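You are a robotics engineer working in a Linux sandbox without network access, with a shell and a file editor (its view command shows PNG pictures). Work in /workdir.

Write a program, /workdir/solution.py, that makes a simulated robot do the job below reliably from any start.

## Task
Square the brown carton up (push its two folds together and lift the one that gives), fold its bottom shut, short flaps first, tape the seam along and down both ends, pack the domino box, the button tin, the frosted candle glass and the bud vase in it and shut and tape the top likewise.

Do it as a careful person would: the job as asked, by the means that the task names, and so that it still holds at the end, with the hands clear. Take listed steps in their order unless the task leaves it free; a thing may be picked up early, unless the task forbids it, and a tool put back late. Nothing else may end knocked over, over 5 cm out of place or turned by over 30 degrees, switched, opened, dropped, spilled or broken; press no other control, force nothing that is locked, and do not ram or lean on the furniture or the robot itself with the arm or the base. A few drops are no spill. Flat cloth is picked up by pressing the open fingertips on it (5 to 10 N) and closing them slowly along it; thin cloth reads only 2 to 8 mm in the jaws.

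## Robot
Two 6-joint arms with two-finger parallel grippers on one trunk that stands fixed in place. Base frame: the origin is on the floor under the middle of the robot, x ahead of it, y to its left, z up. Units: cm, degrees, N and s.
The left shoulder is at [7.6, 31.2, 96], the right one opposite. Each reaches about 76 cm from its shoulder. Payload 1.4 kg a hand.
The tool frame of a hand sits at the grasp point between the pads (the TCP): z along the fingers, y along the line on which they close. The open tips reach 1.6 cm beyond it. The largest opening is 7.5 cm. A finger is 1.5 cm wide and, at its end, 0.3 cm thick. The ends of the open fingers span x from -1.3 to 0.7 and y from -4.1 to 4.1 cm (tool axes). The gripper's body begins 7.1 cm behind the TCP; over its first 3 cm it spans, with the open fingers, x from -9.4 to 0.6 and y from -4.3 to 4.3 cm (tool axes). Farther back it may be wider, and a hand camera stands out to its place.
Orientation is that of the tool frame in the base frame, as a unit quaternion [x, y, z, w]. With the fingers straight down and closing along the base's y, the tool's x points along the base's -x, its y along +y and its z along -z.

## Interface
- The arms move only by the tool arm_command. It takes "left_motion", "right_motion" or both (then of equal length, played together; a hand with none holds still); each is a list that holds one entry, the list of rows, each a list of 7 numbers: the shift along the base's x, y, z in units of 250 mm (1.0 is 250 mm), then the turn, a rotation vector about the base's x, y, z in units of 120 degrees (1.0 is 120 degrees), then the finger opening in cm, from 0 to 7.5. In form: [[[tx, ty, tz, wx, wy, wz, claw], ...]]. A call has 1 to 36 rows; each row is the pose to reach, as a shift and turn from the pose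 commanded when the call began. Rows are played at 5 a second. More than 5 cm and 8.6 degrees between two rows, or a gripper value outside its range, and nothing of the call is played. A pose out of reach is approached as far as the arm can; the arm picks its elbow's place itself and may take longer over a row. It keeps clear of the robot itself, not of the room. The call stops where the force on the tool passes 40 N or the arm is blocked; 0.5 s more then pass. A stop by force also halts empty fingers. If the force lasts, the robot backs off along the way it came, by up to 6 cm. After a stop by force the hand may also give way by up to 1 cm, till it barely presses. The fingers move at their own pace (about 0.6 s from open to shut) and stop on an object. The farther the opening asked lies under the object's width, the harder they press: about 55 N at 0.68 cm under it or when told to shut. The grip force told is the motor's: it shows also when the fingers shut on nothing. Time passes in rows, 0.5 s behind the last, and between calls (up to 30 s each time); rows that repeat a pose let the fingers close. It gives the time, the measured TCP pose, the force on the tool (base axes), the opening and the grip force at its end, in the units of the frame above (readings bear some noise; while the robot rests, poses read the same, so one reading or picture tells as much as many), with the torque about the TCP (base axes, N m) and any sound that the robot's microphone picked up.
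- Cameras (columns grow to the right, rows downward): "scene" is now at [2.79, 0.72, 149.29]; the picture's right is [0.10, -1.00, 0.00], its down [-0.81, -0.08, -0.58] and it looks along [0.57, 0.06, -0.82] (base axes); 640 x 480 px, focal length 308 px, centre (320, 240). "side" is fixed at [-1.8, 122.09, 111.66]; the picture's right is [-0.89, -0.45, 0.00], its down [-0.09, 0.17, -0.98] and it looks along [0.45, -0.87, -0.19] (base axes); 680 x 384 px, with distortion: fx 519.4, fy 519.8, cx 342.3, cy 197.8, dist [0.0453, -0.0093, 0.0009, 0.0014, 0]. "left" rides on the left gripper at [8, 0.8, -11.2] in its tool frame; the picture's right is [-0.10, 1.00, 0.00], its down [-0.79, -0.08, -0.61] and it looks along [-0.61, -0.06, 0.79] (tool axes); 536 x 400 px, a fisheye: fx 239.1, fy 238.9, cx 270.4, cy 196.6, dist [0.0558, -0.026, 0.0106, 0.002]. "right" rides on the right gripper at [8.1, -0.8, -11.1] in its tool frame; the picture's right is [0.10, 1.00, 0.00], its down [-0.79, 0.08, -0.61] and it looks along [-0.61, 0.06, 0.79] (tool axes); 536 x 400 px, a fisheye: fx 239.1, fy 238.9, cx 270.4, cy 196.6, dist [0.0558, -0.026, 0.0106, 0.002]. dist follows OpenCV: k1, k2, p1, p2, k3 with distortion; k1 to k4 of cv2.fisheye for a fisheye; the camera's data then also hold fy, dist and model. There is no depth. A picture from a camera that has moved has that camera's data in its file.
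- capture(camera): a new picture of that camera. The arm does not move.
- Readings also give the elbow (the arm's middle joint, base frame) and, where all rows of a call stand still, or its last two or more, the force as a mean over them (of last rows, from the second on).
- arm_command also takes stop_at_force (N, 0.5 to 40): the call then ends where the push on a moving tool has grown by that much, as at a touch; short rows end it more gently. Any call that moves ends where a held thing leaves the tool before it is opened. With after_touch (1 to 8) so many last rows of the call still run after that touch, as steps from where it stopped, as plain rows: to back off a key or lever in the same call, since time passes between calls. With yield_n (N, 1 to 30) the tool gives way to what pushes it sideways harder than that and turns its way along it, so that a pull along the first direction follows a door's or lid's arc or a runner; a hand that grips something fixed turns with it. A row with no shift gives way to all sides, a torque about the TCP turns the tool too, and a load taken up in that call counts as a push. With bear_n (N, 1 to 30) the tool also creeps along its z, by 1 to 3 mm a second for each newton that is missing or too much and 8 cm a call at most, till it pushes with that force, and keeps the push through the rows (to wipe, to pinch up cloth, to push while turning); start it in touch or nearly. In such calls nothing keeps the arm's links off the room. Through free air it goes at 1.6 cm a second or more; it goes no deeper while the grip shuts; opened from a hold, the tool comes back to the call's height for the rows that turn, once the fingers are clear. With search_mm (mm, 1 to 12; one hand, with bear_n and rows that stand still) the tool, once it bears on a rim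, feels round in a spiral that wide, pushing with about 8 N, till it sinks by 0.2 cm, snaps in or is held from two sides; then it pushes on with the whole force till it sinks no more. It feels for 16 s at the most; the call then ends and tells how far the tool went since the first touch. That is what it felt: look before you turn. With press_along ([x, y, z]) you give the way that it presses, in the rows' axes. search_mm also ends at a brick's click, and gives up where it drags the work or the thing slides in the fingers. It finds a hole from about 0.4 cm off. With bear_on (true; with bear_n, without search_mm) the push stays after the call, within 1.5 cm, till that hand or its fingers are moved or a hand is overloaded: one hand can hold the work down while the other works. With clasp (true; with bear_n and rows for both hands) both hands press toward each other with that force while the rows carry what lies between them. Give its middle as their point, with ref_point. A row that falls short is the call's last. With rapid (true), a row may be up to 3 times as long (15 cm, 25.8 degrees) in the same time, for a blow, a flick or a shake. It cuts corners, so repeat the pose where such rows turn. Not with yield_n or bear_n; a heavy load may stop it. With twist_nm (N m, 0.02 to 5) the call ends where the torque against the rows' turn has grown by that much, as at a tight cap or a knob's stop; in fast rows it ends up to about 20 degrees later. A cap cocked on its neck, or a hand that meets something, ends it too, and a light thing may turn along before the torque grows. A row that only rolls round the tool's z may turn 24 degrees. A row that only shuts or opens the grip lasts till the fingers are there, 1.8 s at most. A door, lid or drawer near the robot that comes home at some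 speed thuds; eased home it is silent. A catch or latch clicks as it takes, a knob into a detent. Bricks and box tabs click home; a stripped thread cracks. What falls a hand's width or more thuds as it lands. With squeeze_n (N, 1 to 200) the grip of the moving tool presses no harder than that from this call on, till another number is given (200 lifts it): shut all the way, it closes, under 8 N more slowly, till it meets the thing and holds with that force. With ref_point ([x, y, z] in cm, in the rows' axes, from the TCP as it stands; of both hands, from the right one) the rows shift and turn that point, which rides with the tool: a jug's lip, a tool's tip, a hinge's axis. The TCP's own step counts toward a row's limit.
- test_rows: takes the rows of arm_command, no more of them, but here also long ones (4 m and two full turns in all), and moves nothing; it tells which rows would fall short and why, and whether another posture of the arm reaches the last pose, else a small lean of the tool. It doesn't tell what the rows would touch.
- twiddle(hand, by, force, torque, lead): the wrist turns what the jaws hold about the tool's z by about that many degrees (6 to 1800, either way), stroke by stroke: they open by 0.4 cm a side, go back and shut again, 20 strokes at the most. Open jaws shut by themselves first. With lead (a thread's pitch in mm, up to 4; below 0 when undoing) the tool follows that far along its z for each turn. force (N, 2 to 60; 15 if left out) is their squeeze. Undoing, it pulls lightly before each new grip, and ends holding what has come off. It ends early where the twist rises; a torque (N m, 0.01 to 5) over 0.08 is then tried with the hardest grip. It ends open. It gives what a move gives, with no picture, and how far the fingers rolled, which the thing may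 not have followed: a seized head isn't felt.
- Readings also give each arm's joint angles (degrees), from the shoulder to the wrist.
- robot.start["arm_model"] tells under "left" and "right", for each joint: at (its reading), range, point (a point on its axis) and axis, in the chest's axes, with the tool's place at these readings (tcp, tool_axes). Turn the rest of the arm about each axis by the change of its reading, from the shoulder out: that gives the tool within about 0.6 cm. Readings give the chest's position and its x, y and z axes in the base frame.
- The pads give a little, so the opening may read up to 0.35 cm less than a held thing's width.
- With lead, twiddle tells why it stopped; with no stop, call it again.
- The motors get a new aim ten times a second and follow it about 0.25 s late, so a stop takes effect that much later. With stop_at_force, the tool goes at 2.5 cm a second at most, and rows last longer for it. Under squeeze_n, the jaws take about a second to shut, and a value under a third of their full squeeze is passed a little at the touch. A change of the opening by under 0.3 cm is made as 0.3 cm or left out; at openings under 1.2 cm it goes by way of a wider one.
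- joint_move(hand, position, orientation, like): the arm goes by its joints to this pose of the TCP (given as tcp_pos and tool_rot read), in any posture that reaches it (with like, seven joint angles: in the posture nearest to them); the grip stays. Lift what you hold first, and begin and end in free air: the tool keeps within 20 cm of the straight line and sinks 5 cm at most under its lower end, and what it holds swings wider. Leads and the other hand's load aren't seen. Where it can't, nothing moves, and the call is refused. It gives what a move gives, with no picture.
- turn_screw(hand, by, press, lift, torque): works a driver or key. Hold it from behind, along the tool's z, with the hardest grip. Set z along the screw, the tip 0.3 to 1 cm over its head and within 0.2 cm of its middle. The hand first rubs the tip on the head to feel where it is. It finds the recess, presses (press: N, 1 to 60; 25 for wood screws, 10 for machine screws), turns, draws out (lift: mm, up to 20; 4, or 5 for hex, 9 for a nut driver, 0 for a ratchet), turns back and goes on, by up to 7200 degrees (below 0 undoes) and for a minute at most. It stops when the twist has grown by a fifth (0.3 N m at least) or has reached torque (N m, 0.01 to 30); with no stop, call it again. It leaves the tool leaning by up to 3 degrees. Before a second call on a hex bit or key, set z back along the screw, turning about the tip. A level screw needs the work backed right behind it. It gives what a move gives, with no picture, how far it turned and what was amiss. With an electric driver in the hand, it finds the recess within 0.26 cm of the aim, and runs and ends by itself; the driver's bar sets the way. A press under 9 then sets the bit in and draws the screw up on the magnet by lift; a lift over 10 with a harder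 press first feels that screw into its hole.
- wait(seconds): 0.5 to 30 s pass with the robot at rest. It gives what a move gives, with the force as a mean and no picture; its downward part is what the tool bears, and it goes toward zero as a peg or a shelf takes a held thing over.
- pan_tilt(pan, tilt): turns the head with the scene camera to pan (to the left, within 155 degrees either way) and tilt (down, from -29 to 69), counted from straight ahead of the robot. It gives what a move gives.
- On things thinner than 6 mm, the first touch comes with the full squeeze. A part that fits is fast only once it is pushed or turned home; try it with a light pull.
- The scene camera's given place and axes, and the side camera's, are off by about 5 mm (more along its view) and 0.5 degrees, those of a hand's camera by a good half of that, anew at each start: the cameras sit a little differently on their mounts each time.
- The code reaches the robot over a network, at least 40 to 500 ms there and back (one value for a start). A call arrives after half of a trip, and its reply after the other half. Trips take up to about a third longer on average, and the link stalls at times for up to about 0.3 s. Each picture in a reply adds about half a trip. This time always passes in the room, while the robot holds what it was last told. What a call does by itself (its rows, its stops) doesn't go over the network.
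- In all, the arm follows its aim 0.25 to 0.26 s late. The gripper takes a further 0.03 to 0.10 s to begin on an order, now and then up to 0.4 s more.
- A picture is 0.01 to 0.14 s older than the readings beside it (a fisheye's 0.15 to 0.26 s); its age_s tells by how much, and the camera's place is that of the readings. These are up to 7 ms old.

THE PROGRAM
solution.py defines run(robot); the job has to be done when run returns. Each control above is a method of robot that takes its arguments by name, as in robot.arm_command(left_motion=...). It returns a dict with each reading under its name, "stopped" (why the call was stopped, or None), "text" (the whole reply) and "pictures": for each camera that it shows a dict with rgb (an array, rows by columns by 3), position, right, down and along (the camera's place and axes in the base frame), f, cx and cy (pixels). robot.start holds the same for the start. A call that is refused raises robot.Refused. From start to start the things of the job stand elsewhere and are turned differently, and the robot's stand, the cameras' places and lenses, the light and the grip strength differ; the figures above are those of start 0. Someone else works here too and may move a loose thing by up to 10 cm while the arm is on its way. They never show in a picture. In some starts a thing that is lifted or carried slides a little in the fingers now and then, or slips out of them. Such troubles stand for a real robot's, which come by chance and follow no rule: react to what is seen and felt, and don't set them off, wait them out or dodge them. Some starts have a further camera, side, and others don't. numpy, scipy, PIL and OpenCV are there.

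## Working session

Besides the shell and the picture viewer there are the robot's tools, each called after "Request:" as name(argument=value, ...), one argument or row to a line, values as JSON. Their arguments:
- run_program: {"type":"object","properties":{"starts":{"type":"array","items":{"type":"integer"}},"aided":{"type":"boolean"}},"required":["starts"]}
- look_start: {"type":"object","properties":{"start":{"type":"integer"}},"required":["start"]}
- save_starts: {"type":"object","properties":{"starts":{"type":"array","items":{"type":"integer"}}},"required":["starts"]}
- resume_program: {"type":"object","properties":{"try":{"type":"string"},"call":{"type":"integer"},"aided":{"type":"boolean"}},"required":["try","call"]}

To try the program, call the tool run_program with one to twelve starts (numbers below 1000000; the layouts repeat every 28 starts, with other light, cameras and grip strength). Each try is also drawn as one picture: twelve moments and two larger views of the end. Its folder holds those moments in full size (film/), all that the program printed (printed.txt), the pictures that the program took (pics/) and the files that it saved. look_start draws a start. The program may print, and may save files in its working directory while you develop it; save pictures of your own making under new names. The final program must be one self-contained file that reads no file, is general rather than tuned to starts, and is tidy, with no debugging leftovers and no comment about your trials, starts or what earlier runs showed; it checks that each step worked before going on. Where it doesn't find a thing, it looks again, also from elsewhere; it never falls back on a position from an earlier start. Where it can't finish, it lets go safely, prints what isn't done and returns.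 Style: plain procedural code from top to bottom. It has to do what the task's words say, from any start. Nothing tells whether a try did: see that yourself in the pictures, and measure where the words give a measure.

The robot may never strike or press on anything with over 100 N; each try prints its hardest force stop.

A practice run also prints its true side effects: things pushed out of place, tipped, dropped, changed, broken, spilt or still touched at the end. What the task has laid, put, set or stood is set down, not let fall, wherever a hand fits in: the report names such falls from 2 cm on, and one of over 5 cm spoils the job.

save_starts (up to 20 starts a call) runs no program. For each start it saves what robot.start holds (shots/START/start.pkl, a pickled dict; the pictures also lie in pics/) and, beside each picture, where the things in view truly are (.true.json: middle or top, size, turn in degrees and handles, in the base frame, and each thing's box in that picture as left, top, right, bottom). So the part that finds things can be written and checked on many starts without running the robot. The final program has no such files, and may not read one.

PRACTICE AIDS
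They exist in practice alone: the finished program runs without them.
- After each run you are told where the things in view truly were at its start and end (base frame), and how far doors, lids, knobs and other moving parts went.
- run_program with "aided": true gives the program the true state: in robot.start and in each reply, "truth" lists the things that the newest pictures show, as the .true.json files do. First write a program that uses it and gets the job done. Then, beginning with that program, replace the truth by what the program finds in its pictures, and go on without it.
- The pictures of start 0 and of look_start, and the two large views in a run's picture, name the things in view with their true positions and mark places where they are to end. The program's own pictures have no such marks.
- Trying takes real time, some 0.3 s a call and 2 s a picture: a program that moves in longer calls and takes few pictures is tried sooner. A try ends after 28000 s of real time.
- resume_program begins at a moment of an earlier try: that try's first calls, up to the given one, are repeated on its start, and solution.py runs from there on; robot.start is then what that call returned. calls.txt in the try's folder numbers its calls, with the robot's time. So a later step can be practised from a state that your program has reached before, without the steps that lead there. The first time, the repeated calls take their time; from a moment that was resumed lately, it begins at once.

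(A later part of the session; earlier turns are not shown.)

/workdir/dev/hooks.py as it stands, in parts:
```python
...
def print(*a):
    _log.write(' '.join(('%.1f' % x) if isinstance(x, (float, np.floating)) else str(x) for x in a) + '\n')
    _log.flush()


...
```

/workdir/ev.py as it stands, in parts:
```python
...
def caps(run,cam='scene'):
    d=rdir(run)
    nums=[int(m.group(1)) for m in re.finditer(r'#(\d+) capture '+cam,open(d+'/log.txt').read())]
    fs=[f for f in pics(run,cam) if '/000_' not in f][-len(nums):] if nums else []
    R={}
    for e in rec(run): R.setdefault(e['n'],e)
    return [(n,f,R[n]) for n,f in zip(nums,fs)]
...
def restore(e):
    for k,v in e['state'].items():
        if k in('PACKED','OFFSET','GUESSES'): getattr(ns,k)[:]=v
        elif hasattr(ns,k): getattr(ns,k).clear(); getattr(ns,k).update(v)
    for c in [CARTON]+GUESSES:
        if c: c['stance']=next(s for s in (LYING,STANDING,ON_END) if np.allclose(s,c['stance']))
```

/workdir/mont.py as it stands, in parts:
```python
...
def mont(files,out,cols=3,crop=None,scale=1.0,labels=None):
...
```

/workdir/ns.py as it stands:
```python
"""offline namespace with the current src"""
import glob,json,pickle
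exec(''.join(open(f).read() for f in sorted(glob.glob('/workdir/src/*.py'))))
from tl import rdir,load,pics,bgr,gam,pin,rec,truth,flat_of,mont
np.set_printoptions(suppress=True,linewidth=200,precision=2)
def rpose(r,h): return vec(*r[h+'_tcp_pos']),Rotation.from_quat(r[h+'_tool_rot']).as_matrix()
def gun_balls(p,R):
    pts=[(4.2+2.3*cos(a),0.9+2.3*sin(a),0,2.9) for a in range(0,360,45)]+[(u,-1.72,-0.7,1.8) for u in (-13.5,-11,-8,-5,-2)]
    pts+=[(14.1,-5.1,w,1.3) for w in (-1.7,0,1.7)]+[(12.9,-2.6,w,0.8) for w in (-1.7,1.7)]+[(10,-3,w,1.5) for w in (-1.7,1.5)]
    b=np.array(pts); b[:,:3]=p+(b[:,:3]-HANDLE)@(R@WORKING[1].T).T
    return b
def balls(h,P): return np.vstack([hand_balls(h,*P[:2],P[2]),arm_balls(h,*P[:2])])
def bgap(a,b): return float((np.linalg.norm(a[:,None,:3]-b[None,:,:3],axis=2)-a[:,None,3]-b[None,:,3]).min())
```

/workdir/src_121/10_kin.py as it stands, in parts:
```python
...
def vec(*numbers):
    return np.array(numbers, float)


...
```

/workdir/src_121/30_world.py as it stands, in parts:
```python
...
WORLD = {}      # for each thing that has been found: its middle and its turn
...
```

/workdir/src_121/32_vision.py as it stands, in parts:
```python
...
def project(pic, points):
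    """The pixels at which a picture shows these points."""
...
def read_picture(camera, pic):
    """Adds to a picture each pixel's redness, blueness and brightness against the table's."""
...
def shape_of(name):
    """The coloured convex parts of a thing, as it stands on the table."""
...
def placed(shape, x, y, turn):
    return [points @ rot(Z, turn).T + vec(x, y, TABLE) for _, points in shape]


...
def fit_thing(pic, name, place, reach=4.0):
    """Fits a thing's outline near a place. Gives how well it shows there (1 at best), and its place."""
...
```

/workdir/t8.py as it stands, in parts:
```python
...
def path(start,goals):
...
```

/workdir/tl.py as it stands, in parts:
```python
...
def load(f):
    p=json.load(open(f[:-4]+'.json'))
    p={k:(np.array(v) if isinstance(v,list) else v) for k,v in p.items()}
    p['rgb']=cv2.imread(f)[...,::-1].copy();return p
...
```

Request:
resume_program(
  try="121_start6",
  call=446,
  aided=true,
)

```text
start 6: the program ran to its end; ended at 1058 s after 146 calls; force stops 0; side effects: none; picture: runs/123_start6/film.png
truly, at the start (base frame, cm): brown carton middle [46.4, -4.3, 74.2], turned -82.0 degrees; domino box middle [64.8, 27.9, 75.7], turned 166.0 degrees; brown carton inside top [42.0, -4.9, 81.8], turned -82.0 degrees; button tin middle [64.5, 39.4, 75.7], turned 34.0 degrees; frosted candle glass middle [64.4, 0.4, 77.2], turned -70.0 degrees; bud vase middle [70.5, -11.4, 77.6], turned -121.0 degrees; brown carton back bottom flap middle [39.8, -20.4, 75.1], turned to 0.0 degrees (shut 90.0, open 0.0); brown carton front bottom flap middle [37.6, -5.6, 74.2], turned to 0.0 degrees (shut 90.0, open 0.0); brown carton left bottom flap middle [37.5, -2.0, 74.8], turned to 0.0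 degrees (shut 90.0, open 0.0); short shaker middle [42.5, 40.0, 76.7], turned -101.0 degrees; brown carton back wall middle [48.6, -19.1, 75.1], turned to 178.0 degrees (shut 90.0, open 0.0); brown carton left wall middle [45.9, -0.8, 74.8], turned to 2.0 degrees (shut 90.0, open 0.0); brown carton back top flap middle [57.4, -17.8, 75.1], turned to 0.0 degrees (shut 90.0, open 0.0); brown carton front top flap middle [55.2, -3.0, 74.2], turned to 0.0 degrees (shut 90.0, open 0.0); brown carton left top flap middle [54.3, 0.4, 74.8], turned to 0.0 degrees (shut 90.0, open 0.0); tall shaker middle [46.5, 26.0, 78.7], turned -81.0 degrees
truly, at the end (base frame, cm): brown carton middle [43.8, -5.5, 79.2], turned 167.0 degrees; brown carton inside top [45.5, 2.0, 74.8], turned 167.0 degrees; short shaker middle [42.5, 40.0, 76.7], turned -101.0 degrees; tall shaker middle [46.5, 26.0, 78.7], turned -81.0 degrees; red tape gun middle [53.6, -40.6, 76.9], turned 6.0 degrees
truly, parts that move: brown carton back bottom flap turns from 90 (shut) to 0 (open) degrees: 0 at the start, 0 to 90.1 on the way, 90 at the end; brown carton front bottom flap turns from 90 (shut) to 0 (open) degrees: 0 at the start, 0 to 90.1 on the way, 90 at the end; brown carton left bottom flap turns from 90 (shut) to 0 (open) degrees: 0 at the start, 0 to 89.7 on the way, 89.7 at the end; brown carton back wall turns from 90 (shut) to 0 (open) degrees: 178 at the start, 90.8 to 178 on the way, 90.9 at the end; brown carton left wall turns from 90 (shut) to 0 (open) degrees: 2 at the start, 2 to 89.2 on the way, 89.1 at the end; brown carton back top flap turns from 90 (shut) to 0 (open) degrees: 0 at the start, -1.6 to 90.3 on the way, 90.3 at the end; brown carton front top flap turns from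 90 (shut) to 0 (open) degrees: 0 at the start, -13.1 to 90.3 on the way, 90.2 at the end; brown carton left top flap turns from 90 (shut) to 0 (open) degrees: 0 at the start, 0 to 138.7 on the way, 90 at the end
```

Request:
resume_program(
  try="121_start28",
  call=449,
  aided=true,
)

```text
start 28: the program ran to its end; ended at 1358 s after 216 calls; force stops 0; side effects: none; picture: runs/124_start28/film.png
truly, at the start (base frame, cm): brown carton middle [51.7, 3.0, 74.2], turned -109.0 degrees; domino box middle [59.1, 27.3, 75.7], turned 164.0 degrees; brown carton inside top [47.5, 4.4, 81.8], turned -109.0 degrees; button tin middle [66.0, 39.7, 75.7], turned -44.0 degrees; frosted candle glass middle [42.8, -30.8, 77.2], turned -21.0 degrees; bud vase middle [64.6, -17.7, 77.6], turned -165.0 degrees; brown carton back bottom flap middle [38.5, -8.4, 75.1], turned to 0.0 degrees (shut 90.0, open 0.0); brown carton right bottom flap middle [37.7, -11.8, 74.4], turned to -0.0 degrees (shut 90.0, open 0.0); brown carton back wall middle [46.9, -11.2, 75.1], turned to 178.0 degrees (shut 90.0, open 0.0); short shaker middle [42.5, 35.0, 76.7], turned -101.0 degrees; brown carton front bottom flap middle [43.3, 5.8, 74.2], turned to 0.0 degrees (shut 90.0, open 0.0); brown carton left bottom flap middle [44.8, 9.0, 74.8], turned to 0.0 degrees (shut 90.0, open 0.0); brown carton back top flap middle [55.3, -14.1, 75.1], turned to 0.0 degrees (shut 90.0, open 0.0); brown carton left wall middle [52.9, 6.3, 74.8], turned to 2.0 degrees (shut 90.0, open 0.0); brown carton front top flap middle [60.2, 0.1, 74.2], turned to 0.0 degrees (shut 90.0, open 0.0); brown carton left top flap middle [60.9, 3.6, 74.8], turned to 0.0 degrees (shut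 90.0, open 0.0)
truly, at the end (base frame, cm): brown carton middle [43.5, -4.7, 79.2], turned 167.0 degrees; domino box middle [46.6, 6.6, 76.4], turned 165.0 degrees; brown carton inside top [45.2, 2.8, 74.8], turned 167.0 degrees; button tin middle [44.9, -0.6, 76.3], turned -10.0 degrees; frosted candle glass middle [38.2, 0.9, 77.9], turned 77.0 degrees; bud vase middle [38.1, 8.7, 78.3], turned -68.0 degrees; short shaker middle [42.5, 35.0, 76.7], turned -101.0 degrees; tall shaker middle [46.5, 21.0, 78.7], turned -81.0 degrees; red tape gun middle [54.8, -46.6, 76.9], turned 1.0 degrees; brown carton right top flap middle [37.9, 4.6, 83.9], turned to 89.9 degrees (shut 90.0, open 0.0); brown carton back top flap middle [45.7, 6.6, 84.3], turned to 89.8 degrees (shut 90.0, open 0.0); brown carton back wall middle [46.6, 10.3, 79.2], turned to 91.4 degrees (shut 90.0, open 0.0)
truly, parts that move: brown carton back bottom flap turns from 90 (shut) to 0 (open) degrees: 0 at the start, -11.1 to 90.6 on the way, 90 at the end; brown carton right bottom flap turns from 90 (shut) to 0 (open) degrees: -0 at the start, -0.7 to 171.7 on the way, 89.7 at the end; brown carton back wall turns from 90 (shut) to 0 (open) degrees: 178 at the start, 57 to 178 on the way, 91.4 at the end; brown carton front bottom flap turns from 90 (shut) to 0 (open) degrees: 0 at the start, -12.7 to 90.8 on the way, 90 at the end; brown carton left bottom flap turns from 90 (shut) to 0 (open) degrees: 0 at the start, 0 to 169.7 on the way, 89.7 at the end; brown carton back top flap turns from 90 (shut) to 0 (open) degrees: 0 at the start, -21 to 90.3 on the way, 89.8 at the end; brown carton left wall turns from 90 (shut) to 0 (open) degrees: 2 at the start, 2 to 123 on the way, 88.6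 at the end; brown carton front top flap turns from 90 (shut) to 0 (open) degrees: 0 at the start, -24.2 to 90.3 on the way, 90.2 at the end
shut_short_flaps t=945: a flap is stuck
```

```bash
cd /workdir; for r in 123_start6 124_start28; do echo == $r; grep -v '^#' runs/$r/log.txt | grep -vE 'ROLL|push|look' | cut -c1-130 | awk '!s[$0]++' | grep -E 'MARK|Trouble|see|tape|held|wall' | awk '/wall/{k++; if(k%3)next} {print}' | head -70; done
```

```text
== 123_start6
MARK 19 shut_short_flaps  446 t=785
    see 5952/0.98 5910/0.98 (2) [43.8 -6.2 79.1] turn -0.8 shear -2.0 flaps [2.0, -2.0, 60.0, 90.0] ERR [ 0.1  0.1 -0.3] 0.4 max 1
     wall 89.2 bot 90 90 - - top -0 1 79 61 [43.8 -6.2 79.2] -1.1
     wall 89.2 bot 90 90 - - top -4 22 97 108 [43.8 -6.2 79.2] -1.1
     wall 89.2 bot 90 90 - - top -1 54 87 88 [43.6 -6.3 79.2] 0.4
MARK 19 shut_short_flaps  460 t=825
    see 4453/0.96 4608/0.97 4485/0.96 (3) [44.1 -5.9 79.1] turn 1.1 shear -2.0 flaps [29.0, -2.0, 98.0, 98.0] ERR [-0.1  0.1 -0.4]
     wall 89.2 bot - - - - top -1 - 83 -
MARK 20 shut_long_flaps  461 t=825
    see 4657/0.97 (1) [44.1 -5.9 79.1] turn 1.7 shear -2.0 flaps [29.0, -2.0, 98.0, 98.0] ERR [-0.1  0.  -0.4] 0.8 max 1.1
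     wall 89.2 bot 90 90 - - top 1 28 83 86 [44.8  0.2 79.2] 74.5
MARK 20 shut_long_flaps  469 t=845
    see 3680/0.96 1274/-0.10 (2) [44.8  0.4 79.1] turn 74.1 shear -2.0 flaps [44.0, 2.0, 84.0, 84.0] ERR [-0.2 -0.1 -0.4] -2.8 max
     wall 89.2 bot 90 90 90 - top 6 39 85 87 [45.1  1.1 79.2] 73.3
     wall 89.2 bot 90 90 90 - top 6 61 87 88 [45.1  1.1 79.2] 73.3
     wall 89.2 bot 90 90 90 - top 6 90 90 90 [45.1  1.1 79.2] 73.3
MARK 20 shut_long_flaps  484 t=868
    see 3950/0.99 3943/0.99 (2) [45.   1.3 79.1] turn 73.4 shear -2.0 flaps [48.0, 1.0, 83.0, 85.0] ERR [-0.2  0.1 -0.2] -2.4 max 
     wall 89.2 bot 90 90 90 - top 10 45 86 87 [45.   1.1 79.2] 73.0
     wall 89.2 bot 90 90 90 - top 26 45 86 87 [45.   1.1 79.2] 73.0
     wall 89.2 bot 90 90 90 - top 36 45 86 87 [45.   1.1 79.2] 73.0
     wall 89.2 bot 90 90 90 - top 74 45 89 88 [45.   1.1 79.2] 73.0
MARK 20 shut_long_flaps  502 t=894
    see 4553/0.99 4341/0.89 (2) [45.   1.2 79.1] turn 72.8 shear -2.0 flaps [48.0, 48.0, 83.0, 86.0] ERR [-0.2  0.1 -0.2] -2.8 max
MARK 21 seal  503 t=894
    see 4556/0.99 (1) [45.   1.2 79.1] turn 72.8 shear -2.0 flaps [48.0, 48.0, 83.0, 86.0] ERR [-0.2  0.1 -0.2] -2.8 max 0.5
MARK 21 seal  509 t=909
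    see 4533/0.99 4530/0.99 (2) [45.4  2.2 79.1] turn 77.5 shear -2.0 flaps [48.0, 48.0, 83.0, 86.0]
hand sees tape gun 5.9 [ 0.9 -1.3  0. ] -1.5 [ 1.1 -1.2 -0. ]
width tape gun 21.8
    red tape gun c=[50.2, -43.3, 76.9] y=44.0 t=0
    see 4542/0.99 (1) [45.4  2.2 79.1] turn 77.5 shear -2.0 flaps [48.0, 48.0, 83.0, 86.0]
     wall 89.2 bot 90 90 90 - top 90 90 90 90 [45.5  2.  79.2] 77.6
held 7.7 [45.4  2.2 77.1 -2.  90.  90.  90.  90. ] [ 0.   0.  -0.4]
MARK aim 525 t=943
MARK half 547 t=972
MARK 21 seal  576 t=1039
    see 4783/0.98 4692/0.99 (2) [45.4  2.2 79.1] turn 77.7 shear -2.0 flaps [90.0, 90.0, 90.0, 90.0]
tape 9999999988999999999999999999999999999999999999999
MARK 22 move_gun gun home 578 t=1039
hand sees tape gun 7.0 [ 0.5 -0.8  0. ] 0.0 [ 0.6 -0.7 -0. ]
    red tape gun c=[50.3, -43.4, 76.9] y=43.0 t=0
MARK 22 move_gun gun home 591 t=1058
The carton is packed and taped shut.
== 124_start28
MARK 19 shut_short_flaps  449 t=926
    see 5274/0.99 (1) [43.3 -4.6 79.1] turn -5.4 shear -2.0 flaps [3.0, -3.0, -2.0, 1.0] ERR [-0.2 -0.2 -0.2] 0.6 max 0.6
     wall 88.7 bot 90 90 90 - top -0 4 2 2 [43.5 -4.6 79.2] -6.3
     wall 88.7 bot 90 90 90 - top -0 4 2 2 [43.6 -4.6 79.2] -6.3
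Trouble: a flap is stuck
MARK 19 shut_short_flaps  464 t=954
    see 5071/0.77 5210/0.99 (2) [43.5 -4.9 79.1] turn -7.3 shear -2.0 flaps [3.0, -3.0, -1.0, 4.0] ERR [-0.2 -0.2 -0.2] 0.1 max 0.
     wall 88.7 bot 90 90 90 - top -0 4 2 1 [43.7 -4.6 79.2] -6.8
     wall 88.7 bot 90 90 90 - top -24 -21 2 1 [43.5 -4.5 79.2] -6.7
MARK 19 shut_short_flaps  472 t=975
    see 5181/0.99 (1) [43.8 -5.2 79.1] turn -6.9 shear -2.0 flaps [-8.0, -10.0, -1.0, 3.0] ERR [-0.1 -0.2 -0.2] 1.3 max 0.6
     wall 88.7 bot 90 - 90 90 top -9 -7 2 10 [43.9 -5.  79.3] -7.5
     wall 88.7 bot 90 - 90 90 top -9 -7 2 25 [44.  -5.  79.3] -7.9
     wall 88.7 bot 90 - 90 90 top -9 -7 2 57 [44.  -5.  79.3] -7.8
     wall 88.7 bot 90 - 90 90 top -9 -7 2 110 [44.  -5.  79.2] -7.8
MARK 19 shut_short_flaps  488 t=1002
    see 5152/0.99 4877/0.98 (2) [43.9 -5.1 79.1] turn -8.4 shear -2.0 flaps [-8.0, -10.0, 55.0, 2.0] ERR [-0.1 -0.1 -0.2] -0.3 max
     wall 88.7 bot 90 90 - 90 top -9 -7 5 57 [44.  -5.2 79.2] -8.2
     wall 88.7 bot - 90 90 90 top -9 -7 22 57 [43.9 -5.2 79.2] -8.2
     wall 88.7 bot - 90 90 90 top -9 -7 36 57 [43.9 -5.2 79.2] -8.2
     wall 88.7 bot 90 - 90 90 top -9 -7 62 57 [43.9 -5.2 79.2] -8.2
     wall 88.7 bot 90 - 90 90 top -9 -7 68 57 [43.9 -5.2 79.2] -8.6
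MARK 19 shut_short_flaps  506 t=1032
    see 5159/0.98 5095/0.98 (2) [43.9 -5.2 79.1] turn -8.4 shear -2.0 flaps [-8.0, -10.0, 57.0, 70.0] ERR [ 0.1 -0.1 -0.2] -0.1 ma
     wall 88.7 bot 90 - 90 90 top -9 -7 75 61 [43.9 -5.2 79.2] -8.6
     wall 88.7 bot 90 90 90 90 top -9 36 107 110 [43.9 -5.2 79.2] -8.6
     wall 88.7 bot 90 90 90 90 top -9 63 87 88 [44.1 -5.1 79.2] -7.4
MARK 19 shut_short_flaps  520 t=1076
    see 3764/0.98 3868/0.98 3717/0.98 (3) [44.6 -4.4 79.1] turn -8.6 shear -2.0 flaps [29.0, -9.0, 92.0, 98.0] ERR [-0.2  0.1 -0.4
MARK 20 shut_long_flaps  521 t=1076
    see 3879/0.97 (1) [44.6 -4.5 79.1] turn -8.6 shear -2.0 flaps [28.0, -9.0, 93.0, 98.0] ERR [-0.2  0.1 -0.4] -0.8 max 1.1
     wall 88.7 bot 90 90 90 90 top -3 29 82 86 [44.8 -4.5 79.2] -7.9
MARK 20 shut_long_flaps  529 t=1100
    see 3180/0.95 1025/-0.07 (2) [44.6  2.7 79.1] turn 77.9 shear -2.0 flaps [44.0, -9.0, 84.0, 81.0] ERR [-0.4  0.1 -0.3] -1.7 ma
     wall 88.7 bot 90 - 90 90 top 0 29 82 86 [45.   2.7 79.3] 78.0
     wall 88.7 bot 90 - 90 90 top -0 42 85 88 [45.   2.8 79.2] 78.3
     wall 88.7 bot 90 90 90 - top -0 66 88 89 [45.   2.8 79.2] 78.3
     wall 88.7 bot 90 90 - - top -5 45 85 88 [45.   2.8 79.2] 78.3
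MARK 20 shut_long_flaps  544 t=1127
    see 3366/0.99 3358/0.99 (2) [44.9  3.2 79.1] turn 77.9 shear -2.0 flaps [50.0, -8.0, 82.0, 84.0] ERR [-0.2  0.2 -0.1] -1.7 max
     wall 88.7 bot - 90 90 90 top 9 45 85 88 [45.   2.8 79.2] 78.3
     wall 88.7 bot - 90 90 90 top 22 45 85 88 [45.   2.8 79.2] 78.3
     wall 88.7 bot 90 90 - 90 top 33 45 87 88 [45.   2.8 79.2] 78.0
     wall 88.8 bot 90 90 - 90 top 47 45 88 88 [45.   2.8 79.2] 78.0
     wall 88.8 bot 90 90 - 90 top 90 45 90 90 [45.   2.8 79.2] 78.0
MARK 20 shut_long_flaps  564 t=1160
    see 3955/1.00 3793/0.88 (2) [44.8  3.1 79.1] turn 77.1 shear -2.0 flaps [47.0, 48.0, 82.0, 86.0] ERR [-0.2  0.2 -0.1] -1.9 max
MARK 21 seal  565 t=1160
    see 3962/0.99 (1) [44.8  3.1 79.1] turn 77.1 shear -2.0 flaps [47.0, 46.0, 82.0, 86.0] ERR [-0.2  0.2 -0.1] -1.9 max 0.6
hand sees tape gun 7.5 [-0.1  0.4  0. ] 6.0 [-0.2  0.4 -0. ]
width tape gun 21.9
    red tape gun c=[49.7, -51.6, 77.0] y=21.0 t=2
MARK 21 seal  579 t=1184
    see 3972/0.99 (1) [44.8  3.1 79.1] turn 77.1 shear -2.0 flaps [47.0, 46.0, 82.0, 86.0] ERR [-0.2  0.2 -0.1] -1.9 max 0.6
hand sees tape gun 5.9 [-0.3  0.2  0. ] 6.0 [-0.2  0.3  0. ]
    red tape gun c=[47.7, -50.5, 76.9] y=22.0 t=1
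    see 3966/0.99 (1) [44.8  3.1 79.1] turn 77.1 shear -2.0 flaps [47.0, 46.0, 82.0, 86.0] ERR [-0.2  0.2 -0.1] -1.9 max 0.6
     wall 88.8 bot 90 90 - 90 top 90 88 90 90 [45.   2.8 79.2] 78.0
held 7.5 [44.9  3.  76.6 -2.  90.  90.  90.  90. ] [ 0.1 -0.1 -0.6]
MARK aim 595 t=1224
MARK half 620 t=1262
     wall 88.7 bot 90 90 90 - top 90 90 90 90 [45.   2.8 79.2] 78.0
MARK 21 seal  649 t=1335
    see 4080/0.99 4013/0.99 (2) [44.8  3.1 79.1] turn 76.9 shear -2.0 flaps [90.0, 80.0, 90.0, 90.0] ERR [-0.2  0.2 -0.1] -2.2 max
tape 9888888888888889888888888899998999999999999999999
MARK 22 move_gun gun home 651 t=1335
hand sees tape gun 7.3 [0.3 0.2 0. ] 4.5 [-0.   0.1 -0. ]
    red tape gun c=[48.6, -51.3, 77.1] y=15.0 t=2
MARK 22 move_gun gun home 664 t=1358
The carton is packed and taped shut.
```

View /workdir/runs/124_start28/film.png

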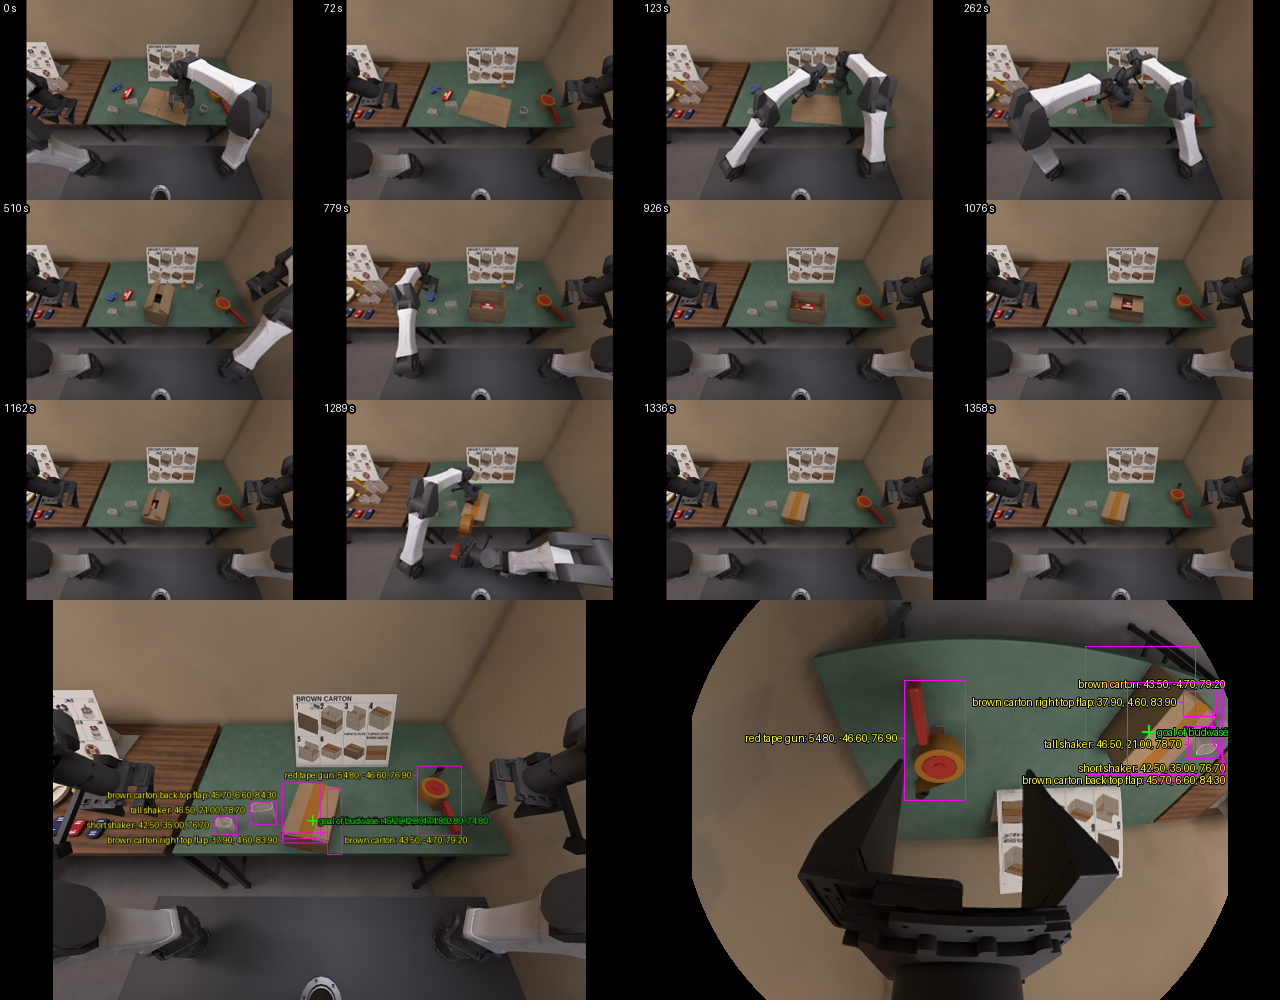

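```bash
cd /workdir && for r in 123_start6 124_start28; do grep -v '^#' runs/$r/log.txt | sed -n '/MARK 20/,/MARK 21/p' | grep -E 'push|MARK' | awk '/MARK/{printf "\n"; next}{printf "%s/%s ", $2,$3}'; done; echo; for s in 54 25 20; do echo == $s; grep -v '^#' runs/121_start$s/log.txt | grep -E 'hand sees|width|Trouble|MARK (3|5|6|7|8|9|15|16|17) |plan|draw' | cut -c1-140 | head -34; done
```

```text
8.6/2.0 16.2/2.6 26.6/2.8 37.9/2.9 48.0/3.1 53.7/3.9 61.1/4.5 68.9/5.1 
-6.3/2.8 -0.8/3.6 4.3/4.5 14.5/4.8 22.0/5.3 29.8/5.9 34.8/6.8 35.4/8.3 45.1/8.6 58.2/8.4 71.1/8.3 



8.6/2.0 24.6/2.0 28.3/3.1 39.9/3.1 50.4/3.3 58.9/3.8 64.8/4.6 71.6/5.3 
-6.8/2.8 5.2/2.8 10.3/3.7 16.8/4.5 24.2/5.1 28.2/6.1 39.0/6.2 41.3/7.5 42.4/8.9 46.1/10.0 53.6/10.6 65.5/10.6 74.1/11.0 


== 54
hand sees tape gun 7.3 [0.2 0.  0. ] 0.0 [ 0. -0. -0.]
width tape gun 21.7
MARK 3 make_room  22 t=36
plan frosted candle glass ('right', (-45, 35, 0, 0, 0), (array([ 64., -32.]), np.float64(18.025065989118023)))
hand sees frosted candle glass 4.5 [1.1 1.  0. ] 0.0 [0.9 1.1 0.2]
width frosted candle glass 50.1
MARK 3 make_room  38 t=62
MARK 5 prepare domino box 53 t=81
plan domino box ('left', (0, 52, 0, 0, 0), (array([58., 37.]), np.float64(7.666804261814177)))
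hand sees domino box 7.8 [ 0.5 -0.5  0. ] -0.8 [0.3 0.  0.2]
width domino box 49.9
MARK 5 prepare domino box 68 t=109
MARK 6 prepare button tin 69 t=109
plan button tin ('left', (0, 42, -2.25, 0, 0), (array([49., 46.]), np.float64(-4.590117166196013)))
hand sees button tin 8.5 [ 2.8 -1.6  0. ] 12.0 [ 0.1 -0.6  1. ]
width button tin 51.4
MARK 6 prepare button tin 84 t=137
MARK 7 prepare bud vase 85 t=137
MARK 8 prepare frosted candle glass 86 t=137
MARK 9 make_room  87 t=137
hand sees tape gun 7.4 [0.3 0.  0. ] 0.0 [ 0. -0.  0.]
width tape gun 21.7
hand sees tape gun 5.9 [ 0.1 -0.5  0. ] 0.8 [ 0.3 -0.4 -0. ]
width tape gun 21.7
Trouble: the flaps do not lie shut
hand sees tape gun 6.2 [ 0.3 -0.5  0. ] 0.0 [ 0.3 -0.5 -0. ]
width tape gun 21.7
Trouble: the flaps do not lie shut
hand sees tape gun 7.3 [0.3 0.  0. ] 0.0 [ 0.1 -0.1 -0. ]
width tape gun 21.7
hand sees tape gun 6.1 [ 0.4 -0.5  0. ] 0.0 [ 0.4 -0.5 -0. ]
width tape gun 21.7
Trouble: the flaps do not lie shut
hand sees tape gun 6.1 [ 0.1 -0.5  0. ] 0.8 [ 0.3 -0.4 -0. ]
== 25
hand sees tape gun 8.0 [ 1.2 -1.   0. ] -3.0 [ 0.1 -1.1 -0. ]
width tape gun 21.8
MARK 3 make_room  22 t=34
plan bud vase ('right', (90, 35, 0, 0, 0), (array([ 67., -41.]), np.float64(-100.22216863363613)))
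hand sees bud vase 8.0 [ 0.2 -0.1  0. ] 0.0 [ 0.2 -0.  -0.1]
width bud vase 27.8
MARK 3 make_room  38 t=64
plan frosted candle glass None
MARK 5 prepare domino box 53 t=85
plan domino box ('left', (0, 52, 3.5, 12, 0), (array([58., 25.]), np.float64(-30.49232455712744)))
hand sees domino box 6.8 [1.2 0.4 0. ] 1.5 [1.  0.7 0.1]
width domino box 49.3
MARK 5 prepare domino box 68 t=111
MARK 6 prepare button tin 69 t=111
MARK 7 prepare bud vase 70 t=111
plan bud vase ('right', (-15, 35, 0, 0, 0), (array([ 67., -23.]), np.float64(21.546290783294037)))
hand sees bud vase 7.7 [ 2.2 -0.2  0. ] 0.0 [0.7 0.1 1. ]
width bud vase 28.2
MARK 7 prepare bud vase 85 t=137
MARK 8 prepare frosted candle glass 86 t=137
MARK 9 make_room  87 t=137
plan frosted candle glass ('right', (-15, 35, 0, 0, 0), (array([ 67., -35.]), np.float64(-14.685899839502703)))
hand sees frosted candle glass 6.3 [ 2.7 -0.1  0. ] 0.0 [0.9 0.2 1.2]
width frosted candle glass 51.8
MARK 9 make_room  103 t=164
hand sees tape gun 7.4 [ 1.3 -1.3  0. ] -3.8 [ 0.3 -1.5 -0. ]
width tape gun 21.8
hand sees tape gun 7.1 [ 1.6 -2.5  0. ] -6.8 [ 1.9 -2.2 -0. ]
Trouble: the tape gun is not where it was
hand sees tape gun 6.9 [ 1.4 -2.2  0. ] -6.0 [ 1.7 -1.9 -0. ]
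width tape gun 21.8
MARK 15 pack domino box 345 t=617
hand sees domino box 6.0 [0.4 1.2 0. ] -3.0 [ 0.4  1.2 -0.1]
width domino box 0.0
== 20
hand sees tape gun 7.3 [ 0.6 -0.2  0. ] 0.0 [ 0.  -0.3  0. ]
width tape gun 21.8
MARK 3 make_room  22 t=38
plan button tin ('left', (180, 15, -2.25, -12, 14), (array([58., 40.]), np.float64(-169.11447294534128)))
hand sees button tin 4.0 [-0.6  0.   0. ] 3.0 [-0.3 -0.  -0.3]
width button tin 54.4
MARK 3 make_room  38 t=66
MARK 5 prepare domino box 53 t=90
MARK 6 prepare button tin 54 t=90
plan button tin ('left', (180, 52, 0, 0, 0), (array([58., 40.]), np.float64(-169.11447294534128)))
hand sees button tin 2.3 [-0.1  0.   0. ] 9.0 [-0.  0. -0.]
width button tin 51.8
MARK 6 prepare button tin 69 t=117
MARK 7 prepare bud vase 70 t=117
MARK 8 prepare frosted candle glass 71 t=117
plan frosted candle glass ('right', (45, 52, 0, 0, 0), (array([ 67., -35.]), np.float64(-49.6858998395027)))
hand sees frosted candle glass 2.1 [ 1. -2.  0.] 0.0 [ 1.3 -1.8 -0.2]
width frosted candle glass 52.2
MARK 8 prepare frosted candle glass 86 t=150
MARK 9 make_room  87 t=150
Trouble: a flap was missed
hand sees tape gun 6.9 [0.5 0.  0. ] 0.0 [ 0. -0.  0.]
width tape gun 22.1
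hand sees tape gun 7.9 [1.1 0.5 0. ] 0.0 [ 0.  -0.1 -0. ]
width tape gun 22.1
hand sees tape gun 7.7 [1.1 0.3 0. ] -0.8 [ 0.1 -0.2 -0. ]
width tape gun 21.8
Trouble: a flap was missed
MARK 15 pack domino box 397 t=802
hand sees domino box 6.4 [-1.1 -0.4  0. ] 0.0 [-0.8 -0.5 -0.4]
width domino box 49.3
MARK 15 pack domino box 412 t=835
MARK 16 pack button tin 413 t=835
hand sees button tin 5.7 [-2.8 -2.   0. ] -6.0 [-2.5 -2.1 -0.9]
```

```bash
cd /workdir && for s in 54 25 20; do echo == $s; grep -n '' runs/121_start$s/log.txt | sed -n '/MARK 15/,/MARK 17/p' | grep -E 'capture left|hand sees|width|Trouble|MARK|c=|look' | cut -d: -f2- | cut -c1-150 | head -30; done; cat > t23.py <<'E'
from ev import *
import sys
# per hand picture: fit vs truth, and the thing's true track
for run,key in (('121_start54','button tin'),('121_start25','domino box'),('121_start20','button tin'),('120_start11','button tin')):
    last=None; out=[]
    seen=set()
    for e in rec(run):
        if e['n'] in seen: continue
        seen.add(e['n'])
        t=e['truth'].get(key)
        if t and e['state']['STEP']['at'] in (15,16) and t['centre'][2]<77 and (last is None or np.linalg.norm(vec(*t['centre'])-last)>1):
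            last=vec(*t['centre']); out.append('%d:%s %s %s'%(e['n'],t['centre'][:2],t['yaw'],'F' if key in e['fresh'] else ''))
    print(run,*out[:5])
E
./py t23.py
```

```text
== 54
MARK 15 pack domino box 498 t=954
    look box [0.2, 0.3] 0; tin [0.2, 0.4] 3; vase [0.5, -0.3]; glass [0.3, -0.5]; tall [0.1, 0.2] -2; short [0.1, 0.4] 4; gun [0.1, -0.5] 1
#502 capture left
hand sees domino box 6.8 [ 1.3 -0.2  0. ] 0.0 [ 0.7 -0.2  0.6]
width domino box 48.8
    domino box c=[59.0, 37.3, 75.7] y=-170.0 t=0
    domino box c=[45.1, -3.6, 94.0] y=89.0 t=9
    domino box c=[47.9, -3.6, 80.5] y=89.0 t=9
    domino box c=[48.3, -4.0, 76.9] y=89.0 t=9
    domino box c=[48.0, -3.4, 76.4] y=89.0 t=0
MARK 15 pack domino box 513 t=986
MARK 16 pack button tin 514 t=986
    look tin [0.2, 0.4] 3; vase UNSEEN [0.5, -0.3]; glass [0.3, -0.5]; tall [0.1, 0.2] -2; short [0.1, 0.4] 4; gun [0.2, -0.5] 1
#518 capture left
hand sees button tin 6.5 [ 1.7 -2.2  0. ] -4.5 [ 0.8 -1.9  1.2]
width button tin 0.0
    button tin c=[52.2, 41.8, 76.6] y=173.0 t=26
Trouble: the button tin was missed
MARK 16 pack button tin 522 t=1004
    look tin [0.1, -0.0] -5; vase UNSEEN [0.5, -0.3]; glass [0.3, -0.5]; tall [0.1, 0.2] -2; short [0.1, 0.4] 5; gun [0.2, -0.4] 1
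#526 capture left
hand sees button tin 6.7 [1.  0.2 0. ] 6.0 [0.7 0.3 0.4]
width button tin 51.6
    button tin c=[51.7, 40.1, 75.7] y=171.0 t=0
Trouble: stopped in row 5 (left hand): the held thing left the tool; the commanded pose is now the measured one
MARK 16 pack button tin 532 t=1020
    look tin [0.2, 0.4] 4; vase UNSEEN [0.5, -0.3]; glass [0.3, -0.5]; tall [0.1, 0.2] -2; short [0.1, 0.4] 4; gun [0.1, -0.5] 1
#536 capture left
hand sees button tin 6.9 [ 0.9 -0.1  0. ] -3.8 [ 0.6 -0.1  0.4]
width button tin 51.0
== 25
MARK 15 pack domino box 345 t=617
    look box [-0.8, -0.7] 3; tin [-0.3, -1.1] -5; vase [-0.6, 0.0]; glass [-0.8, 0.3]; tall [-0.1, -0.4] -8; short [-0.3, -0.8] -0; gun [-0.4, 0.6] 1
#349 capture left
hand sees domino box 6.0 [0.4 1.2 0. ] -3.0 [ 0.4  1.2 -0.1]
width domino box 0.0
    domino box c=[56.4, 30.6, 75.7] y=148.0 t=0
Trouble: the domino box was missed
MARK 15 pack domino box 353 t=636
    look box [-1.0, -0.8] 4; tin [-0.3, -1.2] -5; vase [-0.6, 0.0]; glass [-0.8, 0.3]; tall [-0.2, -0.4] -7; short [-0.3, -0.8] -0; gun [-0.4, 0.5] 1
#357 capture left
hand sees domino box 6.3 [0.1 1.5 0. ] -5.2 [ 0.2  1.4 -0.2]
width domino box 49.9
    domino box c=[56.3, 30.6, 75.7] y=147.0 t=0
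    domino box c=[44.2, -5.5, 95.7] y=89.0 t=12
    domino box c=[46.8, -5.1, 80.6] y=89.0 t=12
    domino box c=[47.0, -5.3, 77.0] y=89.0 t=13
    domino box c=[47.0, -5.2, 76.4] y=88.0 t=0
MARK 15 pack domino box 368 t=666
MARK 16 pack button tin 369 t=666
    look tin [-0.5, -1.0] -2; vase [-0.6, 0.0]; glass [-0.8, 0.3]; tall [-0.2, -0.5] -4; short [-0.3, -0.8] -1; gun [-0.2, 0.5] 1
#373 capture left
hand sees button tin 5.7 [1.  0.8 0. ] 0.8 [0.9 0.9 0.2]
width button tin 51.5
    button tin c=[52.4, 40.0, 75.7] y=144.0 t=0
    button tin c=[41.7, -5.4, 93.7] y=93.0 t=22
    button tin c=[39.3, -4.2, 79.5] y=93.0 t=13
    button tin c=[39.2, -4.5, 77.0] y=94.0 t=12
    button tin c=[38.9, -4.5, 76.4] y=95.0 t=0
MARK 16 pack button tin 384 t=697
MARK 17 pack bud vase 385 t=697
== 20
MARK 15 pack domino box 397 t=802
    look box [-0.4, 0.5] 1; tin [-0.5, 0.7] 4; vase [-0.8, 0.7]; glass [-1.0, 1.0]; tall [-0.4, 0.6] -2; short [-0.5, 0.4] 0; gun [-0.9, 1.3] 0
#401 capture left
hand sees domino box 6.4 [-1.1 -0.4  0. ] 0.0 [-0.8 -0.5 -0.4]
width domino box 49.3
    domino box c=[56.6, 28.1, 75.7] y=-7.0 t=0
    domino box c=[43.6, -8.1, 95.1] y=-90.0 t=15
    domino box c=[46.0, -7.8, 80.8] y=-90.0 t=14
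    domino box c=[46.5, -8.3, 77.2] y=-90.0 t=15
    domino box c=[46.6, -8.3, 76.4] y=-92.0 t=3
MARK 15 pack domino box 412 t=835
MARK 16 pack button tin 413 t=835
    look tin [-0.7, 0.6] 4; vase [-0.9, 0.8]; glass [-1.0, 1.0]; tall [-0.5, 0.4] -0; short [-0.5, 0.4] 2; gun [-0.8, 1.3] 0
#417 capture left
hand sees button tin 5.7 [-2.8 -2.   0. ] -6.0 [-2.5 -2.1 -0.9]
width button tin 0.0
    button tin c=[59.0, 40.8, 75.7] y=13.0 t=0
Trouble: the button tin was missed
MARK 16 pack button tin 421 t=854
    look tin [-0.5, 0.7] 5; vase [-0.9, 0.8]; glass [-1.0, 1.0]; tall [-0.5, 0.5] -2; short [-0.5, 0.4] -0; gun [-0.8, 1.3] -0
#425 capture left
hand sees button tin 2.5 [ 0.4 -1.2  0. ] -7.5 [ 0.2 -1.2  0.1]
width button tin 51.2
    button tin c=[59.1, 41.4, 75.7] y=18.0 t=0
MARK 16 pack button tin 437 t=883
    look tin [-0.5, 0.5] 1; vase [-0.9, 0.8]; glass [-1.1, 1.0]; tall [-0.5, 0.5] -1; short [-0.5, 0.4] -0; gun [-0.7, 1.3] -0
#441 capture left
hand sees button tin 0.0 [ 14.4 -14.4   0. ] 12.0 [ 1.1 -3.5  7.2]
Trouble: the button tin is not where it was
MARK 16 pack button tin 443 t=896
121_start54 499:[48.8, 45.6] 173.0 F 517:[51.2, 39.3] 174.0 F 520:[52.2, 41.8] 173.0 F 521:[51.7, 40.1] 171.0 F 530:[53.4, 39.7] -177.0 F
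121_start25 346:[57.7, 25.7] 147.0 F 348:[56.7, 29.5] 148.0 F 349:[56.4, 30.6] 148.0 F 366:[47.2, -5.2] 88.0 F 382:[46.2, -5.3] 87.0 F
121_start20 398:[58.6, 40.3] 9.0 F 427:[59.1, 41.4] 18.0 F 432:[59.0, 33.6] -22.0 F 440:[54.1, 28.5] -17.0 F 454:[38.9, -8.2] -91.0 F
120_start11 339:[59.1, 30.6] -22.0 F 369:[59.6, 30.9] -20.0 F 371:[58.6, 31.1] -23.0 F 397:[59.1, 38.9] -24.0 F 399:[59.2, 41.2] -23.0 F
```

```bash
cd /workdir && cat > t23.py <<'E'
from ev import *
ims=[];labs=[]
for run,key,ns_,cam in (('121_start54','button tin',(518,526),'left'),('121_start25','domino box',(349,),'left'),('121_start20','button tin',(417,425),'left'),('121_start20','bud vase',None,'right')):
    cs=[c for c in caps(run,cam) if (ns_ and c[0] in ns_) or (not ns_ and c[0]>455)][:1 if not ns_ else 9]
    for n,f,e in cs:
        restore(e); raw=load(f); p=read_picture(cam,raw)
        a=gam(bgr(raw['rgb']),0.7).copy()
        t=e['truth'][key]
        for place,col in ((WORLD[key],(255,0,0)),((t['centre'],t['yaw']),(0,255,255))):
            for part in placed(shape_of(key),*place[0][:2],place[1]):
                cv2.polylines(a,[cv2.convexHull(project(p,part).astype(np.int32))],True,col,1)
        ims.append(a); labs.append('%s %d'%(run[4:],n)); print(run,n,raw.get('age_s'),fit_thing(p,key,WORLD[key],reach=5),t['centre'])
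mont(ims,'v/a.png',3,labels=labs)
E
./py t23.py
```

```text
121_start54 518 0.216 (np.float64(0.6496267318725586), (array([50.7, 43.8]), np.float64(-8.340117166196013))) [51.2, 39.3, 75.7]
121_start54 526 0.219 (np.float64(0.6687836050987244), (array([52.8, 40.3]), np.float64(-8.340117166196013))) [51.7, 40.1, 75.7]
121_start25 349 0.238 (np.float64(0.5972586870193481), (array([57.3, 26.2]), np.float64(147.0))) [56.4, 30.6, 75.7]
121_start20 417 0.243 (np.float64(0.569749653339386), (array([55.1, 38.9]), np.float64(-172.86447294534128))) [58.6, 40.3, 75.7]
121_start20 425 0.23 (np.float64(0.2500402234132321), (array([58.9, 40.3]), np.float64(10.5))) [59.0, 40.8, 75.7]
121_start20 463 0.21 (np.float64(0.4396615191656328), (array([ 69.3, -26.7]), np.float64(0.0))) [72.0, -25.2, 77.6]
```

View /workdir/v/a.png

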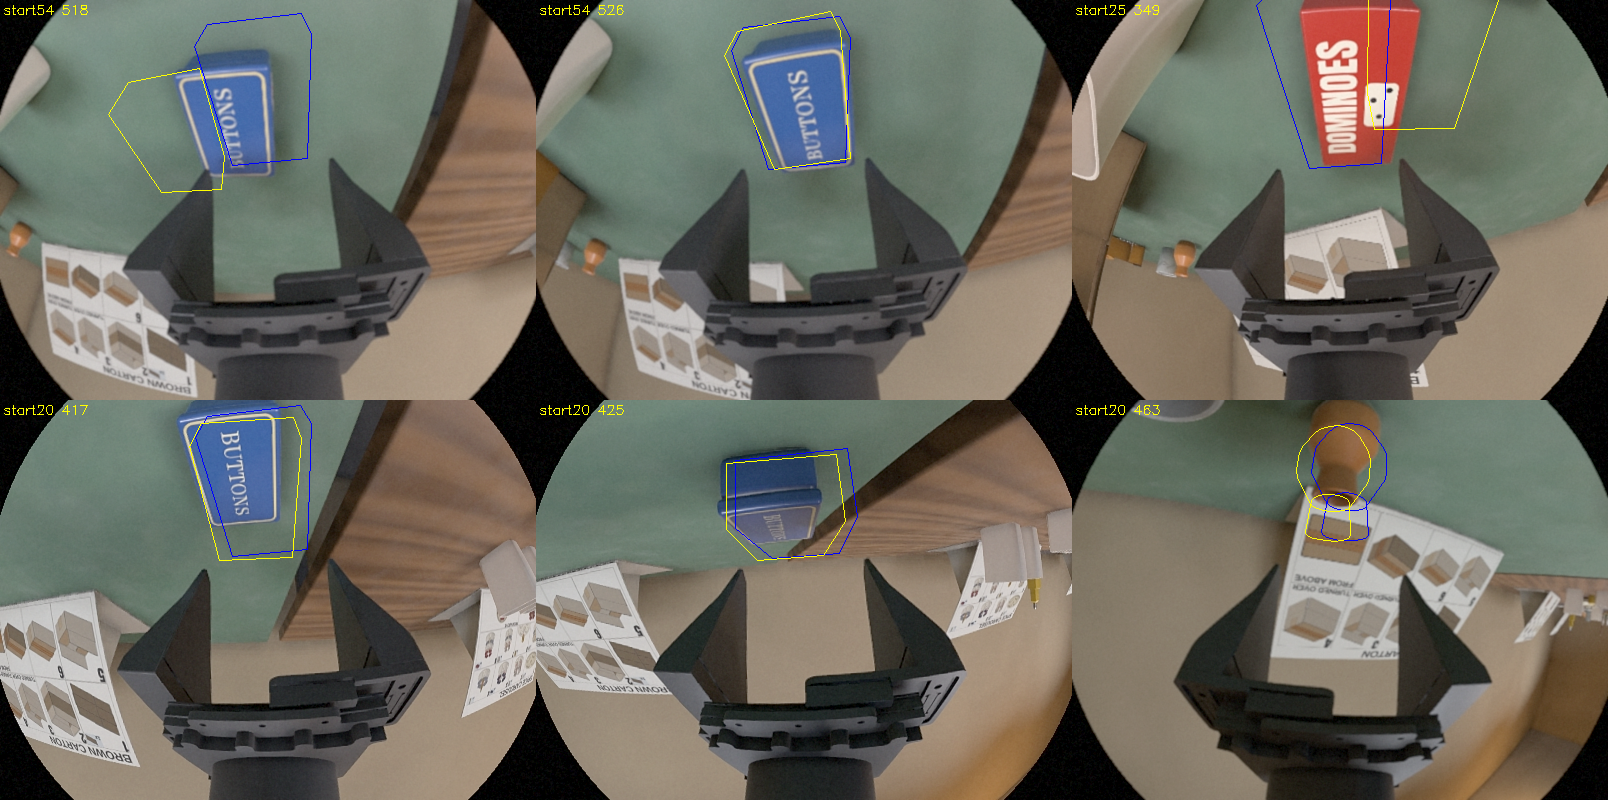

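```bash
cd /workdir && cat > t24.py <<'E'
from ev import *
import glob,os
# per start: link delay, and mean vertical pixel offset of things in the hand pictures against truth
for d in sorted(glob.glob('runs/121_*')+glob.glob('runs/120_*')):
    run=os.path.basename(d); R={}
    for e in rec(run): R.setdefault(e['n'],e)
    log=open(d+'/log.txt').read()
    out=[]; dt=[]
    for cam in ('left','right'):
        for n,f,e in caps(run,cam):
            m=re.search(r'#%d capture %s\nhand sees (.*?) [-\d]'%(n,cam),log)
            if not m or 'gun' in m.group(1) or n-1 not in R: continue
            key=m.group(1); restore(e); p=read_picture(cam,load(f)); t=e['truth'][key]
            s,(mid,turn)=fit_thing(p,key,(t['centre'],t['yaw']),reach=5)
            if s<0.3: continue
            c=vec(*t['centre']); dv=project(p,vec(*mid,c[2]))-project(p,c)
            out.append('%s%+.0f'%(cam[0],dv[1])); dt.append(e['r']['time']-R[n-1]['r']['time'])
    print(run,'gap %.2f'%np.median(dt),*out[:9])
E
./py t24.py
```

```text
120_start11 gap 0.00 l+5 l+11 l+9 l-9 l+12 l+9 l+2 l+9 l+14
120_start12 gap 0.00 l+3 l+2 l-15 l+3 r+6 r+18
120_start17 gap 0.00 l+11 l+5 r+6 r+23 r+10 r+5
120_start18 gap 0.00 l+7 l+13 l-12 l+12 r+4 r+6 r-2
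120_start23 gap 0.00 l+6 l-11 l+11 r+0 r+0
120_start27 gap 0.00 l+4 l+5 l+7 l+8 r-0 r+5 r+5
120_start3 gap 0.00 l+9 l+3 l+6 l+7 r-9
120_start5 gap 0.00 l+4 l+2 l+3 r-2 r+1
121_start11 gap 0.00 l+4 l+10 l-44 l+9 l+6 l+6 r-1 r+0 r-1
121_start20 gap 0.00 l-20 l-18 l-56 l+5 l-1 r-25 r-13
121_start25 gap 0.00 l+0 l+5 l+0 l+8 r-1 r+15 r+15 r+15 r+8
121_start28 gap 0.00 l+4 l+2 l+3 l+3 l+4 l+4 l+5 r+18 r+16
121_start3 gap 0.00 l+9 l+3 l+5 r-9 r+2 r+7 r-2 r+2
121_start32 gap 0.00 l+11 l+7 l+13 l+10 r+4 r+11 r+6
121_start35 gap 0.00 l-0 l-5 l+7 l+4 r+12 r+10 r+6
121_start36 gap 0.00 l+6 l+8 l+11 l+17 l+6 r+8 r+9 r+17
121_start49 gap 0.00 l+19 l+16 l+24 l+13 r-2 r+19 r-3 r+3 r+0
121_start50 gap 0.00 l+10 l-3 l+15 r-1 r+1
121_start54 gap 0.00 l+3 l+17 l+21 l-17 l+12 l+15 r+8 r+9 r+7
121_start6 gap 0.00 l+1 l+5 l+1 l-44 l+9 r+16 r+17
```

```bash
cd /workdir && cat > t25.py <<'E'
from ev import *
import glob,os
for d in sorted(glob.glob('runs/121_*')):
    run=os.path.basename(d); R={}
    for e in rec(run): R.setdefault(e['n'],e)
    log=open(d+'/log.txt').read()
    ns_=[int(m) for m in re.findall(r'#(\d+) wait',log)]
    print(run,['%.2f'%(R[n]['r']['time']-R[n-1]['r']['time']-1) for n in ns_ if n in R and n-1 in R])
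E
./py t25.py; grep -A9 -E '^#46[0-1] ' runs/121_start20/log.txt | cut -c1-200 | head -24
```

```text
121_start11 ['0.60', '0.60']
121_start20 ['0.80', '0.70']
121_start25 ['0.60']
121_start28 ['0.80']
121_start3 ['0.60', '0.60']
121_start32 ['0.80', '0.70']
121_start35 ['0.60', '0.60']
121_start36 ['0.60', '0.60']
121_start49 ['0.60']
121_start50 ['0.60', '0.70']
121_start54 ['0.60', '0.60', '0.60', '0.60', '0.60']
121_start6 ['0.50']
#460 capture scene
    see 4488/0.99 (1) [41.3 -6.5 79.1] turn 0.4 shear -2.0 flaps [4.0, -4.0, -1.0, 2.0] ERR [-0.2  0.1 -0.1] 1.5 max 0.8
     wall 88.2 bot - - - 90 top - -1 -1 -2
#461 capture scene
    look vase [-0.8, 0.7]; glass [-1.1, 1.0]; tall [-0.4, 0.5] -3; short [-0.5, 0.4] 2; gun [-0.8, 1.4] 0
pack hold [(2.37, 'right', (30, 48, 0.0, 0, 0))]
#462 t=934 | R [ 71.3 -24.4  84.7] e[0.1 0.1 0.5] r[ 0. -0. -0.] F[ 1.  0. -1.] g7.46  
#463 capture right
hand sees bud vase 4.8 [-1.9 -2.2  0. ] 0.0 [-0.4 -1.4 -1.3]
#464 t=936 | R [ 70.8 -25.3  79.6] e[-0.2  0.  -0.4] r[0. 0. 0.] F[-0. -0.  1.] g7.46  
#465 t=940 | R [ 70.8 -25.3  79.6] e[-0.2 -0.  -0.4] r[0. 0. 0.] F[-1. -0.  1.] g0.00  
width bud vase 0.0
    bud vase c=[73.0, -25.3, 77.6] y=-118.0 t=0
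```

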